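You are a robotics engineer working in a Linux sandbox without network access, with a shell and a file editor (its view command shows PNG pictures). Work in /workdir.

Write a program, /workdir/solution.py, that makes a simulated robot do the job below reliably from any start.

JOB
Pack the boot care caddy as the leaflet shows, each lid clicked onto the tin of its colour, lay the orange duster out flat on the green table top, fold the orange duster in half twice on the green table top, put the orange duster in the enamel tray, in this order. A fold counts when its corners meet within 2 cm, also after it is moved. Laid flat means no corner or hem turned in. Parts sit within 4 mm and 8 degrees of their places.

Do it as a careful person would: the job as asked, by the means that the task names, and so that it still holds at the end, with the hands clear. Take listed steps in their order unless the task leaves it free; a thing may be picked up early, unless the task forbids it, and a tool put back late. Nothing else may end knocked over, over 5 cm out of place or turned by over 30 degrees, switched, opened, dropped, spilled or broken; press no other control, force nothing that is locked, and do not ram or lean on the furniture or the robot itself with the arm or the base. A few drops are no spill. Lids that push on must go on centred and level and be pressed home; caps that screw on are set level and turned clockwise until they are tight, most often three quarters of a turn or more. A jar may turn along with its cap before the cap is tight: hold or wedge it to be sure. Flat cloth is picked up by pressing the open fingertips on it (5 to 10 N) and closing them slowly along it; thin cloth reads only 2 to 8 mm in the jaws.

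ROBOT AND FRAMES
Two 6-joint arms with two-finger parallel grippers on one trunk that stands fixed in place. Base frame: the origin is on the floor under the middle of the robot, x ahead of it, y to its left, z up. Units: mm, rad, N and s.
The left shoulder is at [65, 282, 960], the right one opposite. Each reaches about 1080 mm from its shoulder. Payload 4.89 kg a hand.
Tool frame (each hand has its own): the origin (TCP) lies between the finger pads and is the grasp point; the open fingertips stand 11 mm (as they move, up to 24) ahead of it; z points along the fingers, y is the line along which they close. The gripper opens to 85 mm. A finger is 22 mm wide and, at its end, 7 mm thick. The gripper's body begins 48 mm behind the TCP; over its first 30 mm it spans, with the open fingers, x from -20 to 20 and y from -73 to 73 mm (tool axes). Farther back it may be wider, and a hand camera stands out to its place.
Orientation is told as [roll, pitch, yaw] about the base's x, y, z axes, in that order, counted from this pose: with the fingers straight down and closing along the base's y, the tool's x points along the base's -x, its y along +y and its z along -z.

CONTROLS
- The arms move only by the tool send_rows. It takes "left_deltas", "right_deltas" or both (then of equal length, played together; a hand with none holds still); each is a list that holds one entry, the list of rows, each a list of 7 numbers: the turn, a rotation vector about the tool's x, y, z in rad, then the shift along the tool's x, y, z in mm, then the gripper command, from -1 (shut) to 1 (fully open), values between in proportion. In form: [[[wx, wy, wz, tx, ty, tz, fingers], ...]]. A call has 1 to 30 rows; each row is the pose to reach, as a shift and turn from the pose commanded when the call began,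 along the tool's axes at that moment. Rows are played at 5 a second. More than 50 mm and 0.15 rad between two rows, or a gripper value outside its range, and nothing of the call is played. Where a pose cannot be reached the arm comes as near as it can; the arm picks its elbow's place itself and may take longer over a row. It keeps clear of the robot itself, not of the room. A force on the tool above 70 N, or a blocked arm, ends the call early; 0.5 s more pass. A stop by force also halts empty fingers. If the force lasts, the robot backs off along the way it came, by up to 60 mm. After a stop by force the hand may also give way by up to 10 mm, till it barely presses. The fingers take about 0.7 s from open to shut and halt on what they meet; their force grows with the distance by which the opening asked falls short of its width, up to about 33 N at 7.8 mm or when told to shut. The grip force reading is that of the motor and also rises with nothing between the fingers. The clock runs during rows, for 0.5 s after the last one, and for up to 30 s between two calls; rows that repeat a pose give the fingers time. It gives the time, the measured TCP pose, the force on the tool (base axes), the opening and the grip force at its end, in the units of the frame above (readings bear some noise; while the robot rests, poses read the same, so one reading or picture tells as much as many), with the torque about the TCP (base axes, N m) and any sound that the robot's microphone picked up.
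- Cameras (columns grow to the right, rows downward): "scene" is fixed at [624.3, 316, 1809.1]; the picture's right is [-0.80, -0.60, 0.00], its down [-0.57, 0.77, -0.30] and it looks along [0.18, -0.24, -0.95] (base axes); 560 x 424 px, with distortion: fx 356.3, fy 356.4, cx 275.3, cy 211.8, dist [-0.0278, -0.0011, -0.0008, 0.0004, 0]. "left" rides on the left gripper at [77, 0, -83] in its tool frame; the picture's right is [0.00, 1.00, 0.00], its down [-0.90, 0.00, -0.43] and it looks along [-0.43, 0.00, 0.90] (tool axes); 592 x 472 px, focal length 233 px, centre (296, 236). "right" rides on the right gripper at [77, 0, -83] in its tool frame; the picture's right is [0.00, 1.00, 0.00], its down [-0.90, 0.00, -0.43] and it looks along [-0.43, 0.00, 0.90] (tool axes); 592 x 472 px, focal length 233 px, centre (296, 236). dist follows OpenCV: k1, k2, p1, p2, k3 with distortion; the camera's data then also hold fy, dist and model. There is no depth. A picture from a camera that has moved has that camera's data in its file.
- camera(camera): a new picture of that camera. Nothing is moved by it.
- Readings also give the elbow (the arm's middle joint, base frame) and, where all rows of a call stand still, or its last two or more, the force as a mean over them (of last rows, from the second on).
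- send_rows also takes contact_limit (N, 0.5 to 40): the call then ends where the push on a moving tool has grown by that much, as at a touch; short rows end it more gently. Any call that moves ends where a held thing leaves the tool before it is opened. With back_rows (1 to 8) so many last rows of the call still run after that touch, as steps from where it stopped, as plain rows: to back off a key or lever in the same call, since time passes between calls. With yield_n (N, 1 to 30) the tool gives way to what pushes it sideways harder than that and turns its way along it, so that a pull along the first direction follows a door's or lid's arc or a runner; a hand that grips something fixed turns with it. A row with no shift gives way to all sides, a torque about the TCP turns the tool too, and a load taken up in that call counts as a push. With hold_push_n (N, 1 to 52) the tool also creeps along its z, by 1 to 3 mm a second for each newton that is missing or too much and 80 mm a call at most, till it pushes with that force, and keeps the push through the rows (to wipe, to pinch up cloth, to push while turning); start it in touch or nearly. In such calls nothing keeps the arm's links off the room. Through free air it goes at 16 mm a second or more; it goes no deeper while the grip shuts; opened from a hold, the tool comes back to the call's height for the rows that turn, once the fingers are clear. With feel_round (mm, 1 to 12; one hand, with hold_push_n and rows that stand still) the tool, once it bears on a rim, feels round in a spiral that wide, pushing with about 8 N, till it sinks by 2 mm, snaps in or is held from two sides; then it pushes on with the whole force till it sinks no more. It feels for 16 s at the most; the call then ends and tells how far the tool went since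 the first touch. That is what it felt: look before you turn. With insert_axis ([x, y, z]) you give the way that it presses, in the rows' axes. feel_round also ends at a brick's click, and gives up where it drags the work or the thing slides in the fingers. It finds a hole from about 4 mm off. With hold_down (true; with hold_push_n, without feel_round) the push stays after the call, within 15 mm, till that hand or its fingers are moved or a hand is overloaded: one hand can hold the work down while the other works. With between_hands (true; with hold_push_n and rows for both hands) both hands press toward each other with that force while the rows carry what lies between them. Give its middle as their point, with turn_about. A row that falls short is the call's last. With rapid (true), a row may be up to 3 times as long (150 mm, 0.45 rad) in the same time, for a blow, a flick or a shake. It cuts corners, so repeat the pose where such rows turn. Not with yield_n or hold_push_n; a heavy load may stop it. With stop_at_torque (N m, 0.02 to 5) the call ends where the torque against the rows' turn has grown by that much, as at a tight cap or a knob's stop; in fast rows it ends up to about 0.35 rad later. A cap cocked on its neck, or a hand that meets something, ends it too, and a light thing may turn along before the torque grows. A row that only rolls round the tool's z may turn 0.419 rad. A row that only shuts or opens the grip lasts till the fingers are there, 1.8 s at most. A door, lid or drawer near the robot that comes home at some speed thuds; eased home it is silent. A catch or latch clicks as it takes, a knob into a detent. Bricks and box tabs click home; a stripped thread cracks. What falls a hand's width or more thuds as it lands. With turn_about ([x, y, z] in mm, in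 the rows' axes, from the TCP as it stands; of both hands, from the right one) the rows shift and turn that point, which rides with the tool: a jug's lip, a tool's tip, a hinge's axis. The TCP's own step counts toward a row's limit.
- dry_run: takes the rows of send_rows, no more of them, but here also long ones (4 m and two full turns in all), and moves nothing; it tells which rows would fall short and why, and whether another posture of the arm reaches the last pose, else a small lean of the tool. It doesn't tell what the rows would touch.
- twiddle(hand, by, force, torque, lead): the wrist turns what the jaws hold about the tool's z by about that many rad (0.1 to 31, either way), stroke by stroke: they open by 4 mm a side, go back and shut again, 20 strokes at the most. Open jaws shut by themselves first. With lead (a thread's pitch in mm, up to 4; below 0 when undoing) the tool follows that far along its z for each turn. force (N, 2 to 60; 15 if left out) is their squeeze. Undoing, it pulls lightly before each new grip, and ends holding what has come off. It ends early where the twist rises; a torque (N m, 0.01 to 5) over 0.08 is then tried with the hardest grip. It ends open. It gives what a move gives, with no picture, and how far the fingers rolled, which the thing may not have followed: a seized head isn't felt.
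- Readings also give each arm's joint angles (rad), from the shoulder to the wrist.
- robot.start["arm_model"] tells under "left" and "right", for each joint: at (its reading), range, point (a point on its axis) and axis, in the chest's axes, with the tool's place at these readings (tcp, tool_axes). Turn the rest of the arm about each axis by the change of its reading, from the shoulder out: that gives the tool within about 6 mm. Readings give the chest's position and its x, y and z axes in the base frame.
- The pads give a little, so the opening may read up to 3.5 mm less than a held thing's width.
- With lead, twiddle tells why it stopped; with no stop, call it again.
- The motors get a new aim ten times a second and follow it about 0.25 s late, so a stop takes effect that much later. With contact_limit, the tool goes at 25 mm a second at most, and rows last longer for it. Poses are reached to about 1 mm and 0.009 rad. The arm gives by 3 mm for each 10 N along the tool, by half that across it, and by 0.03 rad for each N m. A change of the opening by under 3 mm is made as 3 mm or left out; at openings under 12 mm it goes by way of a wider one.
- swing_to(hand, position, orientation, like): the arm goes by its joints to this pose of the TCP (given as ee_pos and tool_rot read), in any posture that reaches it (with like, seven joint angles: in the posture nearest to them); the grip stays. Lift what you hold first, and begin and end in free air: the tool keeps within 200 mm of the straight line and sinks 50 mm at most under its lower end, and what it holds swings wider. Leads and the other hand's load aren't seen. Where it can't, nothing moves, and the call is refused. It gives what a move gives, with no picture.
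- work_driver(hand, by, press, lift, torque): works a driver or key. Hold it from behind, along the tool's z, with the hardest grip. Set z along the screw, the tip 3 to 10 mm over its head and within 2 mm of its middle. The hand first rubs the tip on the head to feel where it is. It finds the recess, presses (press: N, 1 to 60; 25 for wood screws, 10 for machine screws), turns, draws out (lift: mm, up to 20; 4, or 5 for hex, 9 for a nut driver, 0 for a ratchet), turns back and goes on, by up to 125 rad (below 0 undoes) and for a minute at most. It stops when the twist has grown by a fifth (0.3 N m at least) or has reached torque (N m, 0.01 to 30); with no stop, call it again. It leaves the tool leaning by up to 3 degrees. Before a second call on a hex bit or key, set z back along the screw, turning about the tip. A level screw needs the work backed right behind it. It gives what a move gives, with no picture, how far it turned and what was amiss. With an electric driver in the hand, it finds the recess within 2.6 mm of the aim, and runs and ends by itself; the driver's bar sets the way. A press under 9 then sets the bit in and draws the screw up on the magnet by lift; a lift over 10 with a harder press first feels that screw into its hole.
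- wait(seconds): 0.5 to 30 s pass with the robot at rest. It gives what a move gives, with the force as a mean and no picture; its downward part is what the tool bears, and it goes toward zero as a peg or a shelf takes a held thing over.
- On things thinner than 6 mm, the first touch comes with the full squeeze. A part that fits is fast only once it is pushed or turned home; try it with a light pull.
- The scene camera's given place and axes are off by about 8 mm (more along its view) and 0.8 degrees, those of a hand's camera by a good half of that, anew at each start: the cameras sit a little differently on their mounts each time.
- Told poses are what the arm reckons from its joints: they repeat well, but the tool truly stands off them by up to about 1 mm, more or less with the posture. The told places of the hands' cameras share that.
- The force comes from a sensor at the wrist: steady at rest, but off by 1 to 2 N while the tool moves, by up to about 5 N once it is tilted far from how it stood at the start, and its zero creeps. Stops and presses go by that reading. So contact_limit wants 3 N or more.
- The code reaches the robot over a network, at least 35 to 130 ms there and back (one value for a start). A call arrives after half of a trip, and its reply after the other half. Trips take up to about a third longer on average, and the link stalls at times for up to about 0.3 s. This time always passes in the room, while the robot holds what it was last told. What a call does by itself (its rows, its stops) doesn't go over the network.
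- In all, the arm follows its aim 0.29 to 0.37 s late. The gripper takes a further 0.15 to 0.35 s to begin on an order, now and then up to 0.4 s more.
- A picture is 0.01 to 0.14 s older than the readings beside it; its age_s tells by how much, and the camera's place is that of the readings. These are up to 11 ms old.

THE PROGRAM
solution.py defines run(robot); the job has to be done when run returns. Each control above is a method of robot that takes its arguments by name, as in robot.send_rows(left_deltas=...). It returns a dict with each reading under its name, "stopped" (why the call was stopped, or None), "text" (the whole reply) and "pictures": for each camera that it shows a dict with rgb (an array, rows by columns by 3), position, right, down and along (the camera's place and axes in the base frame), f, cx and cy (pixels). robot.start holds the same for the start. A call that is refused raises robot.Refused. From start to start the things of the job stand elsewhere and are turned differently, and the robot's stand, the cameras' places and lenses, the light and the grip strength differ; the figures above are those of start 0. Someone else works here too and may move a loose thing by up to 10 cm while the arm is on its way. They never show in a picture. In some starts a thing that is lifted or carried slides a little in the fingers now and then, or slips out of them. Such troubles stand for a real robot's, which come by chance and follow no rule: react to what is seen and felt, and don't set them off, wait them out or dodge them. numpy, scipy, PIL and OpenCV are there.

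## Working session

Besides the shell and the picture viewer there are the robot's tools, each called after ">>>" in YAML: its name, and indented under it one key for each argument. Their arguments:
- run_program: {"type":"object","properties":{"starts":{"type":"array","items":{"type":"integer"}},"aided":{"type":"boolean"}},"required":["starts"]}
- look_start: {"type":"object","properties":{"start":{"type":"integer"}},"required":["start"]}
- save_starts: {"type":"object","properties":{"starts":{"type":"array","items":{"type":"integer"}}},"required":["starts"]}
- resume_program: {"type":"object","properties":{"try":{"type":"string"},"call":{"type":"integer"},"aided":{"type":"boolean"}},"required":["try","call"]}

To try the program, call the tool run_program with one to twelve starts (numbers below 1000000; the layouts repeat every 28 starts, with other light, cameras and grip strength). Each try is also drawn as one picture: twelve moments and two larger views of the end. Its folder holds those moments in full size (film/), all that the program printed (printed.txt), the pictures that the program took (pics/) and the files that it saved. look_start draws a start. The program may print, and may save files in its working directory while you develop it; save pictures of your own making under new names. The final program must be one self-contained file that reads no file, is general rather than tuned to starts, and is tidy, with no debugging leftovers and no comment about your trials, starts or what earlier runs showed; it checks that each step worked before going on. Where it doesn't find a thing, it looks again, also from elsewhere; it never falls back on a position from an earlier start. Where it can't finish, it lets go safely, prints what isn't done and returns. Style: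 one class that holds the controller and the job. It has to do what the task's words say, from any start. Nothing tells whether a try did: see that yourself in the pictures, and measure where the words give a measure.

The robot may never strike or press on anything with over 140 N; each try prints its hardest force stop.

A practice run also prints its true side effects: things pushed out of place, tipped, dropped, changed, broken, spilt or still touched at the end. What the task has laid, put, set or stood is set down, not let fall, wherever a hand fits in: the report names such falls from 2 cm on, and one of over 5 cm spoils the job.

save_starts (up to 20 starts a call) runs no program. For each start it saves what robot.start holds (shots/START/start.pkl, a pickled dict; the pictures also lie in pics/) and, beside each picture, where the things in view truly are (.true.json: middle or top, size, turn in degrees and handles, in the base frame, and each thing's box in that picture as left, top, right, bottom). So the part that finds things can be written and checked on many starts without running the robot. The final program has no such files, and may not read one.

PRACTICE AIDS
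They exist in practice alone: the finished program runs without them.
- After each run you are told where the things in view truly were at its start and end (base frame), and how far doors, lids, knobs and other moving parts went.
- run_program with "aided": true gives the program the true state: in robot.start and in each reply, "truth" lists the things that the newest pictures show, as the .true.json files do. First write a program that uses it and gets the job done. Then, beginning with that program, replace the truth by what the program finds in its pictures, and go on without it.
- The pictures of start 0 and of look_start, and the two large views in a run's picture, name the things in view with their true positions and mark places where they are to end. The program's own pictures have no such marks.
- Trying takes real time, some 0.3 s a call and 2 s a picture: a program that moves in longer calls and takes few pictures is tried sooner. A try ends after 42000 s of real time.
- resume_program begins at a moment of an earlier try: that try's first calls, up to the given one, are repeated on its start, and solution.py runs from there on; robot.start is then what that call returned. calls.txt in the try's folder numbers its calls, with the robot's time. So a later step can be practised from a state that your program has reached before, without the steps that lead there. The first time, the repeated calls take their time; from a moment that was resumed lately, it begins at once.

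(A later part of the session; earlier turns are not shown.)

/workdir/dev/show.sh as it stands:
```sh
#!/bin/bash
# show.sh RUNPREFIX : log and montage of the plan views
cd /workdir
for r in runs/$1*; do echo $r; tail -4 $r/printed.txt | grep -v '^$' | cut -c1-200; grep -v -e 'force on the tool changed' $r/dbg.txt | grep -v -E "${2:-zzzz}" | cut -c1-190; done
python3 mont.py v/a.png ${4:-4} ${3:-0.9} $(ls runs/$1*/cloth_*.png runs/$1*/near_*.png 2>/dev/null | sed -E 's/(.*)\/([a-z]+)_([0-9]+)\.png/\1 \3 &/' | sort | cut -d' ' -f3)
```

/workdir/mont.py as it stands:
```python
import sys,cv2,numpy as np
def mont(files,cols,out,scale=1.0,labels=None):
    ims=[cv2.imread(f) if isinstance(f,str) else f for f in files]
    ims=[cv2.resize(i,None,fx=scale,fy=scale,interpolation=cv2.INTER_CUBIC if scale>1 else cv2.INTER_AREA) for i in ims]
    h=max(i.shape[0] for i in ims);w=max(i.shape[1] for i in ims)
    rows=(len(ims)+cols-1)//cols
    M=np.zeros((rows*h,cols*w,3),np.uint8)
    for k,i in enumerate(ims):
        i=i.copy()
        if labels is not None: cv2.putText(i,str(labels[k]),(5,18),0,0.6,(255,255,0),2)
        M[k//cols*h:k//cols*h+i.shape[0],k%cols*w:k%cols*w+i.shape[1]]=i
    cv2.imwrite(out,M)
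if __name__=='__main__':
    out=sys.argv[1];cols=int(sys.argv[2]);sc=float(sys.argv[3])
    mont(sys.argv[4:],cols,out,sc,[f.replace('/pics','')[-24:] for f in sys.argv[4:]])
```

>>> resume_program:
  try: "024_start126"
  call: 266
  aided: true

```text
start 126: the program ran to its end; ended at 513 s after 22 calls; force stops 0; side effects: none; picture: runs/027_start126/film.png
truly, at the start (base frame, mm): boot care caddy middle [928.0, 141.0, 753.0], turned 104.0 degrees; black polish tin middle [721.0, 298.0, 757.0], turned 11.0 degrees; red polish tin middle [651.0, 220.0, 757.0], turned -103.0 degrees; green polish tin middle [751.0, 393.0, 757.0], turned -97.0 degrees; black shoe brush middle [749.0, 178.0, 757.0], turned -101.0 degrees; yellow shoe brush middle [862.0, 367.0, 757.0], turned -79.0 degrees; leather oil bottle middle [796.0, 82.0, 777.0], turned 53.0 degrees; black tin lid middle [649.0, 427.0, 746.0], turned -14.0 degrees; red tin lid middle [637.0, 298.0, 746.0], turned -176.0 degrees; green tin lid middle [675.0, 57.0, 746.0], turned -166.0 degrees; orange duster middle [956.0, -359.0, 762.0], its own corners [[1018.0, -285.0, 744.0], [1033.0, -343.0, 749.0], [842.0, -368.0, 741.0], [925.0, -268.0, 747.0]], 26% lying open; green table top top [850.0, -260.0, 740.0], turned -90.0 degrees; tray top [745.0, -221.0, 744.0], turned -105.0 degrees; enamel tray middle [745.0, -221.0, 752.0], turned -105.0 degrees
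truly, at the end (base frame, mm): boot care caddy middle [980.0, 133.0, 753.0], turned 90.0 degrees; black polish tin middle [957.0, 42.0, 769.0], turned -20.0 degrees; red polish tin middle [958.0, 108.0, 769.0], turned -132.0 degrees; green polish tin middle [958.0, 177.0, 769.0], turned -128.0 degrees; black shoe brush middle [1014.0, 70.0, 769.0], turned 90.0 degrees; yellow shoe brush middle [1015.0, 196.0, 769.0], turned -90.0 degrees; leather oil bottle middle [958.0, 237.0, 789.0], turned -2.0 degrees; black tin lid middle [957.0, 42.0, 783.0], turned -55.0 degrees; red tin lid middle [958.0, 108.0, 783.0], turned 142.0 degrees; green tin lid middle [958.0, 177.0, 783.0], turned -179.0 degrees; orange duster middle [723.0, 59.0, 743.0], its own corners [[662.0, -88.0, 741.0], [655.0, 208.0, 741.0], [653.0, 205.0, 743.0], [657.0, -86.0, 749.0]], 50% lying open; green table top top [850.0, -260.0, 740.0], turned -90.0 degrees; tray top [745.0, -221.0, 744.0], turned -105.0 degrees; enamel tray middle [745.0, -221.0, 752.0], turned -105.0 degrees
```

```bash
cd /workdir && dev/show.sh 027 'TRAY|caddy|pressed| hem ' 0.9 | tail -60
```

```text
runs/027_start126
  0 t=476 r=0 stance {'left': (-89, 0), 'right': (91, 0)} 3
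  6 t=493 r=38 pinched left tip [748.3 185.  740.8] F [ 0.8 -1.3  6.6] w 2.4 | right tip [751.7 -72.7 740.5] F [-1.  -0.1  6.8] w 3.2 |
  8 t=493 r=40 SNAP pinch open 0.79 top 30.0 [[866, -88, 3], [862, 207, 8], [633, 203, 1], [634, -89, 8]] @ 8
 12 t=497 r=66 SNAP hang open 0.1 top 185.0 [[557, -83, 41], [557, 205, 39], [537, 207, 39], [535, -84, 39]] @ 12
 13 t=501 r=87 laid left tip [770.8 187.9 749.1] F [ 0.6 -0.7  0.2] w 2.4 | right tip [770.6 -69.2 748.9] F [ 0.1 -0.1  1.1] w 3.2 |
 15 t=501 r=89 SNAP lay open 0.44 top 38.0 [[663, -89, 1], [655, 208, 1], [654, 205, 3], [657, -86, 9]] @ 15
 18 t=504 r=101 SNAP wiped open 0.5 top 23.0 [[662, -88, 1], [655, 208, 1], [653, 205, 3], [657, -86, 9]] @ 18
 22 t=512 r=110 CLOTH area 43492 centre [725.3  62.1] cut False open 0.5 top 763.0 [[662, -88, 741], [655, 208, 741], [653, 205, 743], [657, -86, 749]] @ 22
 22 t=512 r=110 frame [726.1  58.6] -0.8 153 302 fill 0.943 miss [10.8 11.   5.3  5.8]
```

View /workdir/v/a.png

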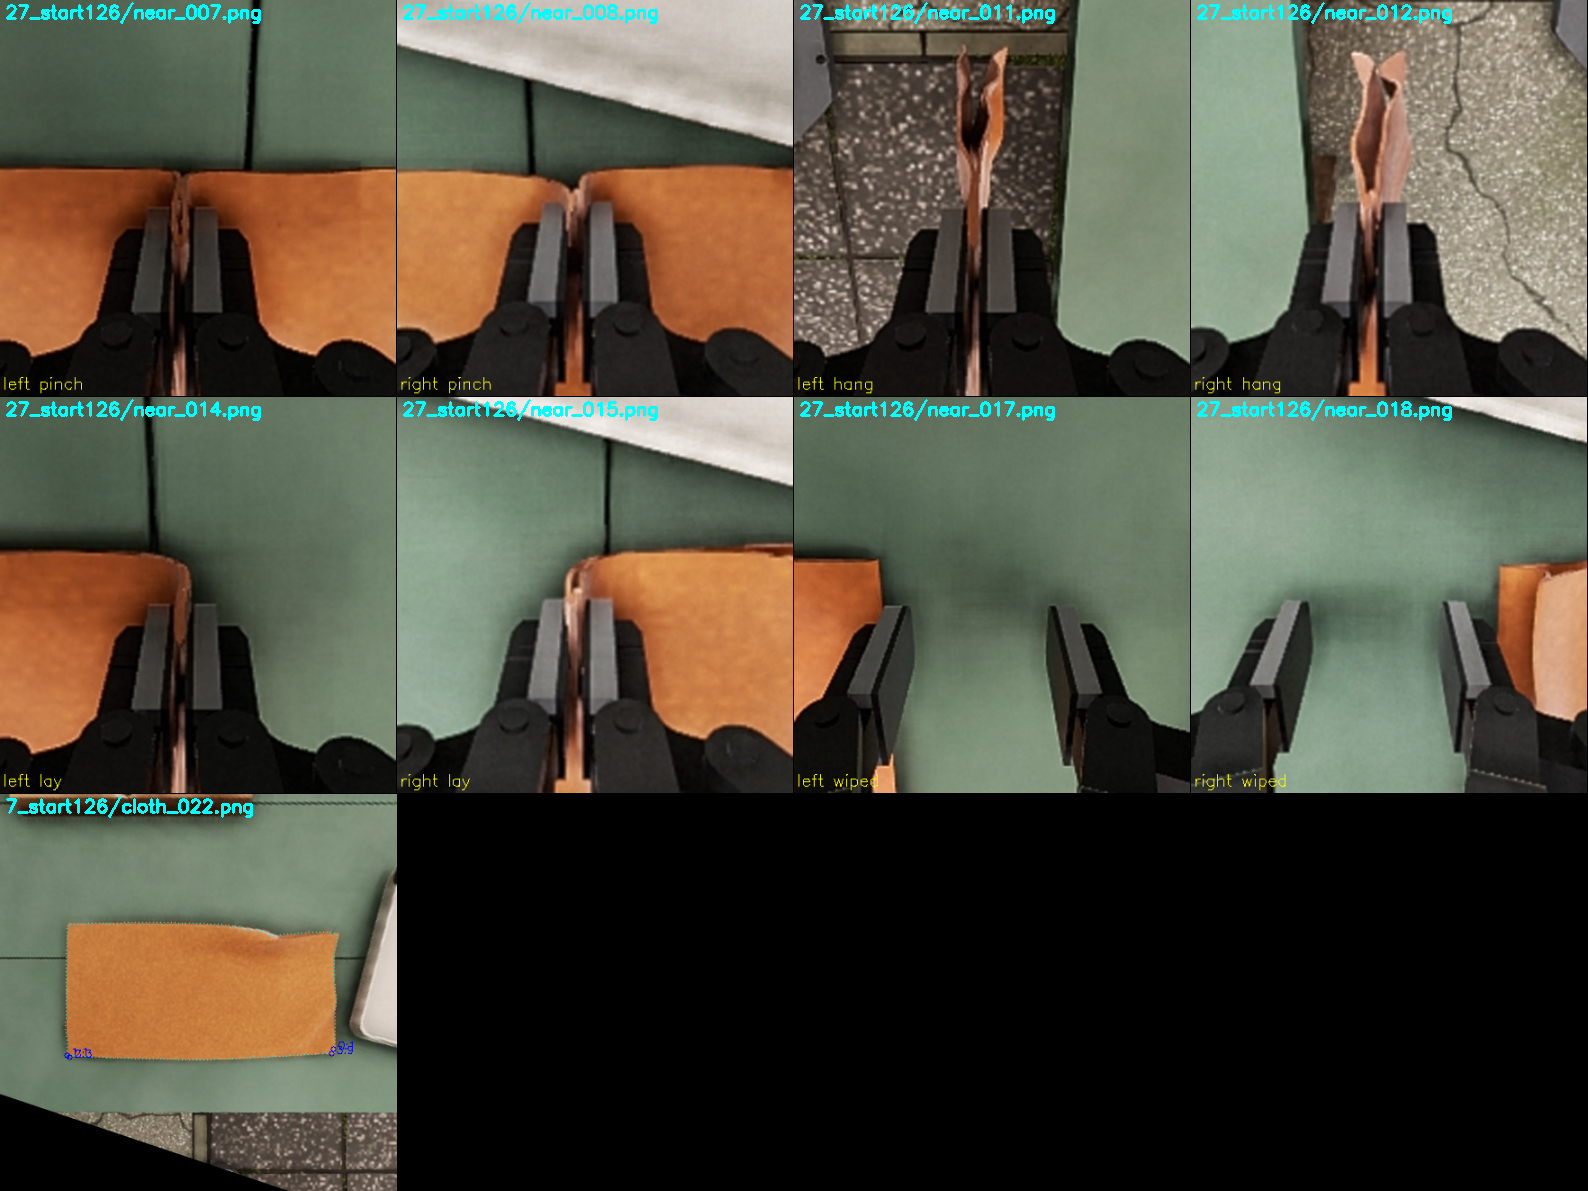

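```bash
cd /workdir && ls && wc -l src/* && cat src/a_head.py src/b_motion.py
```

```text
__pycache__
build.sh
dev
mont.py
pics
runs
shots
solution.py
src
start0
v
  195 src/a_head.py
  161 src/b_motion.py
  256 src/c_vision.py
  162 src/d_survey.py
  229 src/e_caddy.py
  543 src/f_cloth.py
   16 src/y_run.py
   95 src/z_debug.py
 1657 total
"""Packs the boot care caddy, then flattens and folds the duster and lays it in the tray."""
import itertools
from types import SimpleNamespace

import cv2
import numpy as np
from scipy import ndimage
from scipy.optimize import least_squares
from scipy.spatial.transform import Rotation

TABLE, TABLE_DEPTH = 740.0, 520.0
UP = np.array([0.0, 0.0, 1.0])
DOWNWARD = np.diag([-1.0, 1.0, -1.0])
SIDE, OTHER = {"left": 1, "right": -1}, {"left": "right", "right": "left"}
LENS = np.array([77.0, 0.0, -83.0])

# Half length, half width and height of each shape, whose frame sits in the middle of its foot.
SIZE = {"caddy": (125, 58, 26), "tin": (25, 25, 34), "lid": (28.5, 28.5, 12),
        "brush": (48, 14, 34), "bottle": (14, 14, 75), "tray": (100, 95, 25)}
# Where the foot of each part belongs in the caddy's frame, in the order of the leaflet.
SEATS = {"black tin": (-92, 22, 12), "red tin": (-24, 22, 12), "green tin": (44, 22, 12),
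         "black lid": (-92, 22, 38), "red lid": (-24, 22, 38), "green lid": (44, 22, 38),
         "black brush": (-62, -35, 12), "yellow brush": (62, -35, 12), "oil bottle": (103, 22, 12)}
# Height of the fingertips over the foot of a part when it is gripped.
GRIP_HEIGHT = {"tin": 18, "lid": 2, "brush": 19, "bottle": 27}
CADDY, TRAY = "wooden caddy", "white tray"
# The length of the duster's side.
SHEET = 300.0
# The bottle's outline as radius and height, from its foot to the top of its cap.
BOTTLE = np.array([(0, 0.9), (14, 0.9), (14, 15.3), (14, 44), (13.8, 51), (8.8, 62.5), (8.8, 73.6), (0, 73.6)])


def unit(v):
    return v / np.maximum(np.linalg.norm(v, axis=-1, keepdims=True), 1e-9)


def turn(vector):
    return Rotation.from_rotvec(vector).as_matrix()


def spin(angle):
    return turn(angle * UP)


def wrap(angle):
    return (angle + np.pi) % (2 * np.pi) - np.pi


def heading(v):
    return np.arctan2(v[1], v[0])


def ramp(x, low, high):
    return np.clip((x - low) / (high - low), 0, 1)


def toward(angle):
    return np.array([np.cos(angle), np.sin(angle)])


def patch(xs, ys):
    """Points that cover a level rectangle."""
    return np.array(list(itertools.product(np.linspace(*xs, 7), np.linspace(*ys, 7))))


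def depth_in(rim, place):
    """How far a place lies within an outline."""
    return cv2.pointPolygonTest(rim.astype(np.float32), tuple(map(float, place)), True)


def at(xy, z):
    return np.array([xy[0], xy[1], z], float)


def shape_of(name):
    return name.split()[-1]


def circle(radius, z, count, centre=(0, 0)):
    """Points on a level circle, with their tangents."""
    angles = (np.arange(count) + 0.5) * 2 * np.pi / count
    out = np.stack([np.cos(angles), np.sin(angles), 0 * angles], 1)
    return at(centre, z) + radius * out, np.cross(UP, out)


def stretch(a, b, count):
    """Points along a straight edge, short of its ends, with their tangents."""
    a, b = np.asarray(a, float), np.asarray(b, float)
    share = (np.arange(count)[:, None] + 1) / (count + 1)
    return a + share * (b - a), np.tile(unit(b - a), (count, 1))


def rectangle(half_x, half_y, z, gap, centre=(0, 0)):
    """The four sides of a level rectangle, counter-clockwise."""
    corners = [at(centre, z) + (sx * half_x, sy * half_y, 0) for sx, sy in ((-1, -1), (1, -1), (1, 1), (-1, 1))]
    return [stretch(a, b, max(4, int(np.linalg.norm(b - a) / gap)))
            for a, b in zip(corners, corners[1:] + corners[:1])]


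def distance_to(shape, points):
    """Signed distance from points, given in a shape's frame, to its bounding solid."""
    half_x, half_y, height = SIZE[shape]
    if half_x == half_y:
        radius = np.interp(points[..., 2], *BOTTLE[4:7].T[::-1]) if shape == "bottle" else half_x
        sides = [np.hypot(points[..., 0], points[..., 1]) - radius]
    else:
        sides = [abs(points[..., 0]) - half_x, abs(points[..., 1]) - half_y]
    sides = np.stack(sides + [abs(points[..., 2] - height / 2) - height / 2])
    return np.linalg.norm(np.maximum(sides, 0), axis=0) + np.minimum(sides.max(0), 0)


def outline(name, eye):
    """Edges of a thing as seen from eye: points, tangents and whether they brighten outward."""
    shape, edges = shape_of(name), []
    if shape == "lid":
        edges = [(*circle(16.75, 12, 36), 1), (*circle(20.3, 12, 36), -1)]
    elif shape == "tin":
        far = np.linalg.norm(eye) > 170
        edges = [(*circle(24.6, 34, 48), -1)] + [(*circle(22.15, 34, 48), 1)] * int(far and name != "green tin")
    elif name == "black brush":
        edges = [(*side, 0) for side in rectangle(46.7, 13.2, 33.8, 4) for _ in range(3 if side[1][0, 1] else 1)]
    elif shape == "brush":
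        for top, low in zip(rectangle(47.5, 13.7, 33.3, 4), rectangle(47.7, 14, 20, 4)):
            facing = np.cross(top[1][0], UP) @ (eye - top[0][0]) > 0
            side = top if not facing else (low[0][::2], low[1][::2])
            edges += [(*side, 0)] * (3 if side[1][0, 1] else 1)
    elif shape == "caddy":
        for top, low in zip(rectangle(125.2, 58.2, 26, 6), rectangle(125, 58, 0, 12)):
            facing = np.cross(top[1][0], UP) @ (eye - top[0][0]) > 0
            edges += [(*top, 0)] + [(*low, 0)] * int(facing)
        for part, seat in SEATS.items():
            if shape_of(part) == "brush":
                edges += [(*side, 0) for side in rectangle(48.8, 14.85, 26, 6, seat)]
            elif shape_of(part) != "lid":
                radius = SIZE[shape_of(part)][0] * 1.012 + 0.35
                edges += [(*circle(radius, 26, int(radius * 1.2), seat), 0)]
    else:
        rim, tangents = circle(1, 0, 28)
        facing = []
        for (r0, z0), (r1, z1) in zip(BOTTLE, BOTTLE[1:]):
            facing.append((z1 - z0) * (rim @ eye - r0) - (r1 - r0) * (eye[2] - z0) > 0)
            limb = (r0 + (r1 - r0) * (eye[2] - z0) / (z1 - z0)) / np.hypot(*eye[:2]) if z1 > z0 else 2
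            for side in (-1, 1) if abs(limb) < 1 else ():
                out = spin(heading(eye) + side * np.arccos(limb))[:, 0]
                edges += [(*stretch(r0 * out + z0 * UP, r1 * out + z1 * UP, int((z1 - z0) / 3)), 0)]
        for (r, z), below, above in zip(BOTTLE[1:], facing, facing[1:]):
            shown = (below != above) | (below & (z in BOTTLE[[2, 3, 5], 1]))
            edges += [((r * rim + z * UP)[shown], tangents[shown], 0)]
    points, tangents = (np.concatenate([edge[k] for edge in edges]) for k in (0, 1))
    return points, tangents, np.concatenate([np.full(len(edge[0]), edge[2]) for edge in edges])


def fingertip(width):
    """How far the fingertips stand ahead of the TCP at this opening."""
    return np.sqrt(57.0 ** 2 - (width / 2 - 5) ** 2) - 31.9


def hand_hulls(width):
    """Corners of convex pieces that together cover the gripper, in the tool frame."""
    tip, half = fingertip(width), width / 2
    pieces = [[(11, half, tip), (11, half + 7, tip), (11, half, tip - 38), (11, half + 11, tip - 33)],
              [(14, half + 2, tip - 38), (14, half + 24, tip - 33), (20, half, tip - 46),
               (20, 8, -58), (14, half + 30, tip - 52), (14, max(half + 31, 50), -62)]]
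    hulls = [np.array([(sx * x, side * y, z) for x, y, z in piece for sx in (-1, 1)], float)
             for piece in pieces for side in (-1, 1)]
    return hulls + [np.array(list(itertools.product((-30, 30), (-36, 36), (-70, -54))), float)]


def tool_axes(yaw, pitch=0.0):
    """Fingers down, the camera's side facing away from yaw; pitch leans the fingertips toward yaw."""
    return spin(yaw) @ turn((0, -pitch, 0)) @ DOWNWARD


def split(axes):
    """The level rotation vector and the yaw that make up a tool's orientation."""
    sideways = np.cross(-UP, axes[:, 2])
    lean = unit(sideways) * np.arctan2(np.linalg.norm(sideways), -axes[2, 2])
    return lean, heading(-(turn(-lean) @ axes)[:, 0])


def compose(outer, inner):
    return outer[0] + outer[1] @ inner[0], outer[1] @ inner[1]


def invert(pose):
    return -pose[0] @ pose[1], pose[1].T


def raised(pose, by):
    return pose[0] + by * UP, pose[1]


class Job:
    """The controller and the job."""

    def __init__(self, robot):
        self.robot = robot
        self.state = dict(robot.start)
        self.opening = {hand: 85.0 for hand in SIDE}
        self.table_colour, self.mount, self.calibrated = {}, {}, set()
        self.heard = []
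        self.things, self.packed = {}, []
        self.table = None
        self.packer = "left"
        self.pinched = {}
        self.ground = self.bench = self.duster = None

    # ---------------------------------------------------------------- moving

    def pose(self, hand):
        axes = Rotation.from_euler("xyz", self.state[hand + "_tool_rot"]).as_matrix() @ DOWNWARD
        return np.array(self.state[hand + "_ee_pos"], float), axes

    def width(self, hand):
        return float(np.clip(self.state[hand + "_width"], 0, 85))

    def force(self, hand):
        return np.array(self.state[hand + "_contact_force"], float)

    def shoulder(self, hand):
        return np.array(self.state["chest position"]) + (60, 420 * SIDE[hand], 0)

    def posture(self, hand, pose):
        """The stretch from shoulder to wrist, the arm's heading and the wrist's roll for a tool pose."""
        position, axes = pose
        x, y, z = position - 242 * axes[:, 2] - self.shoulder(hand)
        radius = np.sqrt(max(x * x + y * y - 133.5 ** 2, 1))
        bearing = np.arctan2(y, x) + SIDE[hand] * np.arctan2(133.5, radius)
        cos, sin = np.cos(bearing), np.sin(bearing)
        link = axes.T @ (-sin, cos, 0)
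        link = np.array([-link[1], link[0], 0]) / max(np.hypot(link[0], link[1]), 1e-6)
        offset = 100 * axes @ link
        reach = np.hypot(radius - offset[0] * cos - offset[1] * sin, z - offset[2])
        return reach, bearing, np.arctan2(link[1], -link[0])

    def reaches(self, hand, pose, margin=0):
        reach, _, roll = self.posture(hand, pose)
        return 170 < reach < 811 - margin and abs(roll) < 2.75

    def limbs(self, hand, pose):
        """Balls that cover the forearm, wrist and hand at a tool pose, as centres and radii."""
        position, axes = pose
        bearing = spin(self.posture(hand, pose)[1])
        inward = -SIDE[hand] * bearing[:, 1]
        link = unit(np.cross(axes[:, 2], bearing[:, 1])) * np.sign(-axes[2, 2])
        third = position - 242 * axes[:, 2]
        second = third - 100 * link
        first = second - 127 * inward
        span = first - self.shoulder(hand)
        length = min(np.linalg.norm(span), 816)
        along = (length ** 2 + 425 ** 2 - 392 ** 2) / (2 * length)
        elbow = (self.shoulder(hand) + along * unit(span)
                 + np.sqrt(max(425 ** 2 - along ** 2, 0)) * np.cross(unit(span), bearing[:, 1]))
        pieces = [(elbow, first, 46), (first - 20 * inward, second, 48), (second - 20 * link, third, 48),
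                  (third - 20 * axes[:, 2], position - 80 * axes[:, 2], 48),
                  (position + axes @ (0, -35, -40), position + axes @ (0, 35, -40), 25),
                  (position + axes @ (40, 0, -110), position + axes @ LENS, 32)]
        return (np.concatenate([np.linspace(a, b, 8) for a, b, _ in pieces]),
                np.repeat([radius for *_, radius in pieces], 8))

    def gap(self, poses):
        """The room between the two arms at these tool poses."""
        (left, left_radii), (right, right_radii) = (self.limbs(hand, poses[hand]) for hand in SIDE)
        return (np.linalg.norm(left[:, None] - right, axis=-1) - left_radii[:, None] - right_radii).min()

    def path(self, hand, start, goal, step=45.0):
        """Poses from start to goal, turning the way round that the wrist allows."""
        (lean0, yaw0), (lean1, yaw1) = split(start[1]), split(goal[1])
        (_, bearing0, roll0), (_, bearing1, roll1) = self.posture(hand, start), self.posture(hand, goal)
        likely = wrap(bearing1 - bearing0) - (roll1 - roll0)
        swing = likely + wrap(yaw1 - yaw0 - likely)
        count = int(max(np.linalg.norm(goal[0] - start[0]) / step,
                        np.hypot(swing, np.linalg.norm(lean1 - lean0)) / 0.135)) + 1
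        poses = []
        for share in np.arange(1, count + 1) / count:
            position = start[0] + share * (goal[0] - start[0])
            axes = turn(lean0 + share * (lean1 - lean0)) @ tool_axes(yaw0 + share * swing)
            poses.append((position, axes))
        return poses

    def within_reach(self, hand, pose):
        """The pose, drawn toward the shoulder as far as the arm needs."""
        inward = unit((self.shoulder(hand) - pose[0]) * (1, 1, 0))
        for _ in range(3):
            pose = pose[0] + inward * max(self.posture(hand, pose)[0] - 812, 0), pose[1]
        return pose

    def play(self, tracks, **options):
        """Plays each hand's list of (position, axes, opening); tells why it stopped early, if it did."""
        count = max(map(len, tracks.values()))
        tracks = {hand: track + track[-1:] * (count - len(track)) for hand, track in tracks.items()}
        origins = {hand: self.pose(hand) for hand in SIDE}
        gaps = [self.gap({**origins, **{hand: track[row][:2] for hand, track in tracks.items()}}) for row in range(count)]
        if min(gaps) < min(12, self.gap(origins) - 3):
            raise RuntimeError("the arms would meet")
        for first in range(0, count, 30):
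            deltas = {}
            for hand, track in tracks.items():
                rows, (origin, frame) = track[first:first + 30], origins[hand]
                deltas[hand + "_deltas"] = [[[*Rotation.from_matrix(frame.T @ axes).as_rotvec().tolist(),
                                              *((position - origin) @ frame).tolist(), 2 * opening / 85 - 1]
                                             for position, axes, opening in rows]]
                origins[hand], self.opening[hand] = rows[-1][:2], rows[-1][2]
            self.state.update(self.robot.send_rows(**deltas, **options))
            self.heard += [line for line in self.state["text"].splitlines() if line.startswith("heard")]
            if self.state["stopped"]:
                break
        return self.state["stopped"]

    def route(self, hand, goals, step=45.0):
        poses = [self.pose(hand)]
        for goal in goals:
            poses += self.path(hand, poses[-1], goal, step)
        rows = poses[:1]
        for pose in poses[1:]:
            rows += self.path(hand, rows[-1], self.within_reach(hand, pose), 49.0)
        return rows[1:]

    def move(self, hand, *goals, opening=None, step=45.0, settle=0, **options):
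        opening = self.opening[hand] if opening is None else float(opening)
        track = [(*pose, opening) for pose in self.route(hand, goals, step)]
        return self.play({hand: track + track[-1:] * settle}, **options)

    def grip(self, hand, opening, rows=2):
        return self.play({hand: [(*self.pose(hand), float(opening))] * rows})

    def travel(self, hand, goal, height, **options):
        """Goes to a pose with the TCP no lower than height while it moves sideways."""
        here = self.pose(hand)
        goals = [raised(here, height - here[0][2])] if here[0][2] < height - 2 else []
        goals += [raised(goal, height - goal[0][2])] if goal[0][2] < height - 2 else []
        return self.move(hand, *goals, goal, **options)

    def press(self, hand, force, rows, **options):
        """Pushes straight down with this force."""
        position, axes = self.pose(hand)
        return self.play({hand: [(position, axes, self.opening[hand])] * rows},
                         hold_push_n=force, insert_axis=(-UP @ axes).tolist(), **options)

    def park(self, hand):
        """Takes a hand out of the way, high up in front of its own shoulder."""
        place = at(self.shoulder(hand) + (400, 0, 0), TABLE + 290)
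        if np.linalg.norm(self.pose(hand)[0] - place) > 20:
            self.travel(hand, (place, tool_axes(0)), TABLE + 160)

    def room(self, pose, opening, things):
        """How much room the hand has at a pose, from these things and from the leaflets behind the table."""
        hulls = hand_hulls(opening)
        local = np.concatenate([((hull[:, None] + hull) / 2)[np.triu_indices(len(hull))] for hull in hulls] + [[LENS]])
        points = pose[0] + local @ pose[1].T
        girth = np.where(np.arange(len(points)) == len(points) - 1, 30, 0)
        gaps = [self.table.back - 35 + 0.25 * (points[:, 2] - TABLE) - points @ self.table.axes[:, 1]]
        gaps += [distance_to(shape_of(name), (points - position) @ axes) for name, (position, axes) in things.items()
                 if np.linalg.norm(position[:2] - pose[0][:2]) < 130 + SIZE[shape_of(name)][0]]
        return (np.min(gaps, 0) - girth).min()
```

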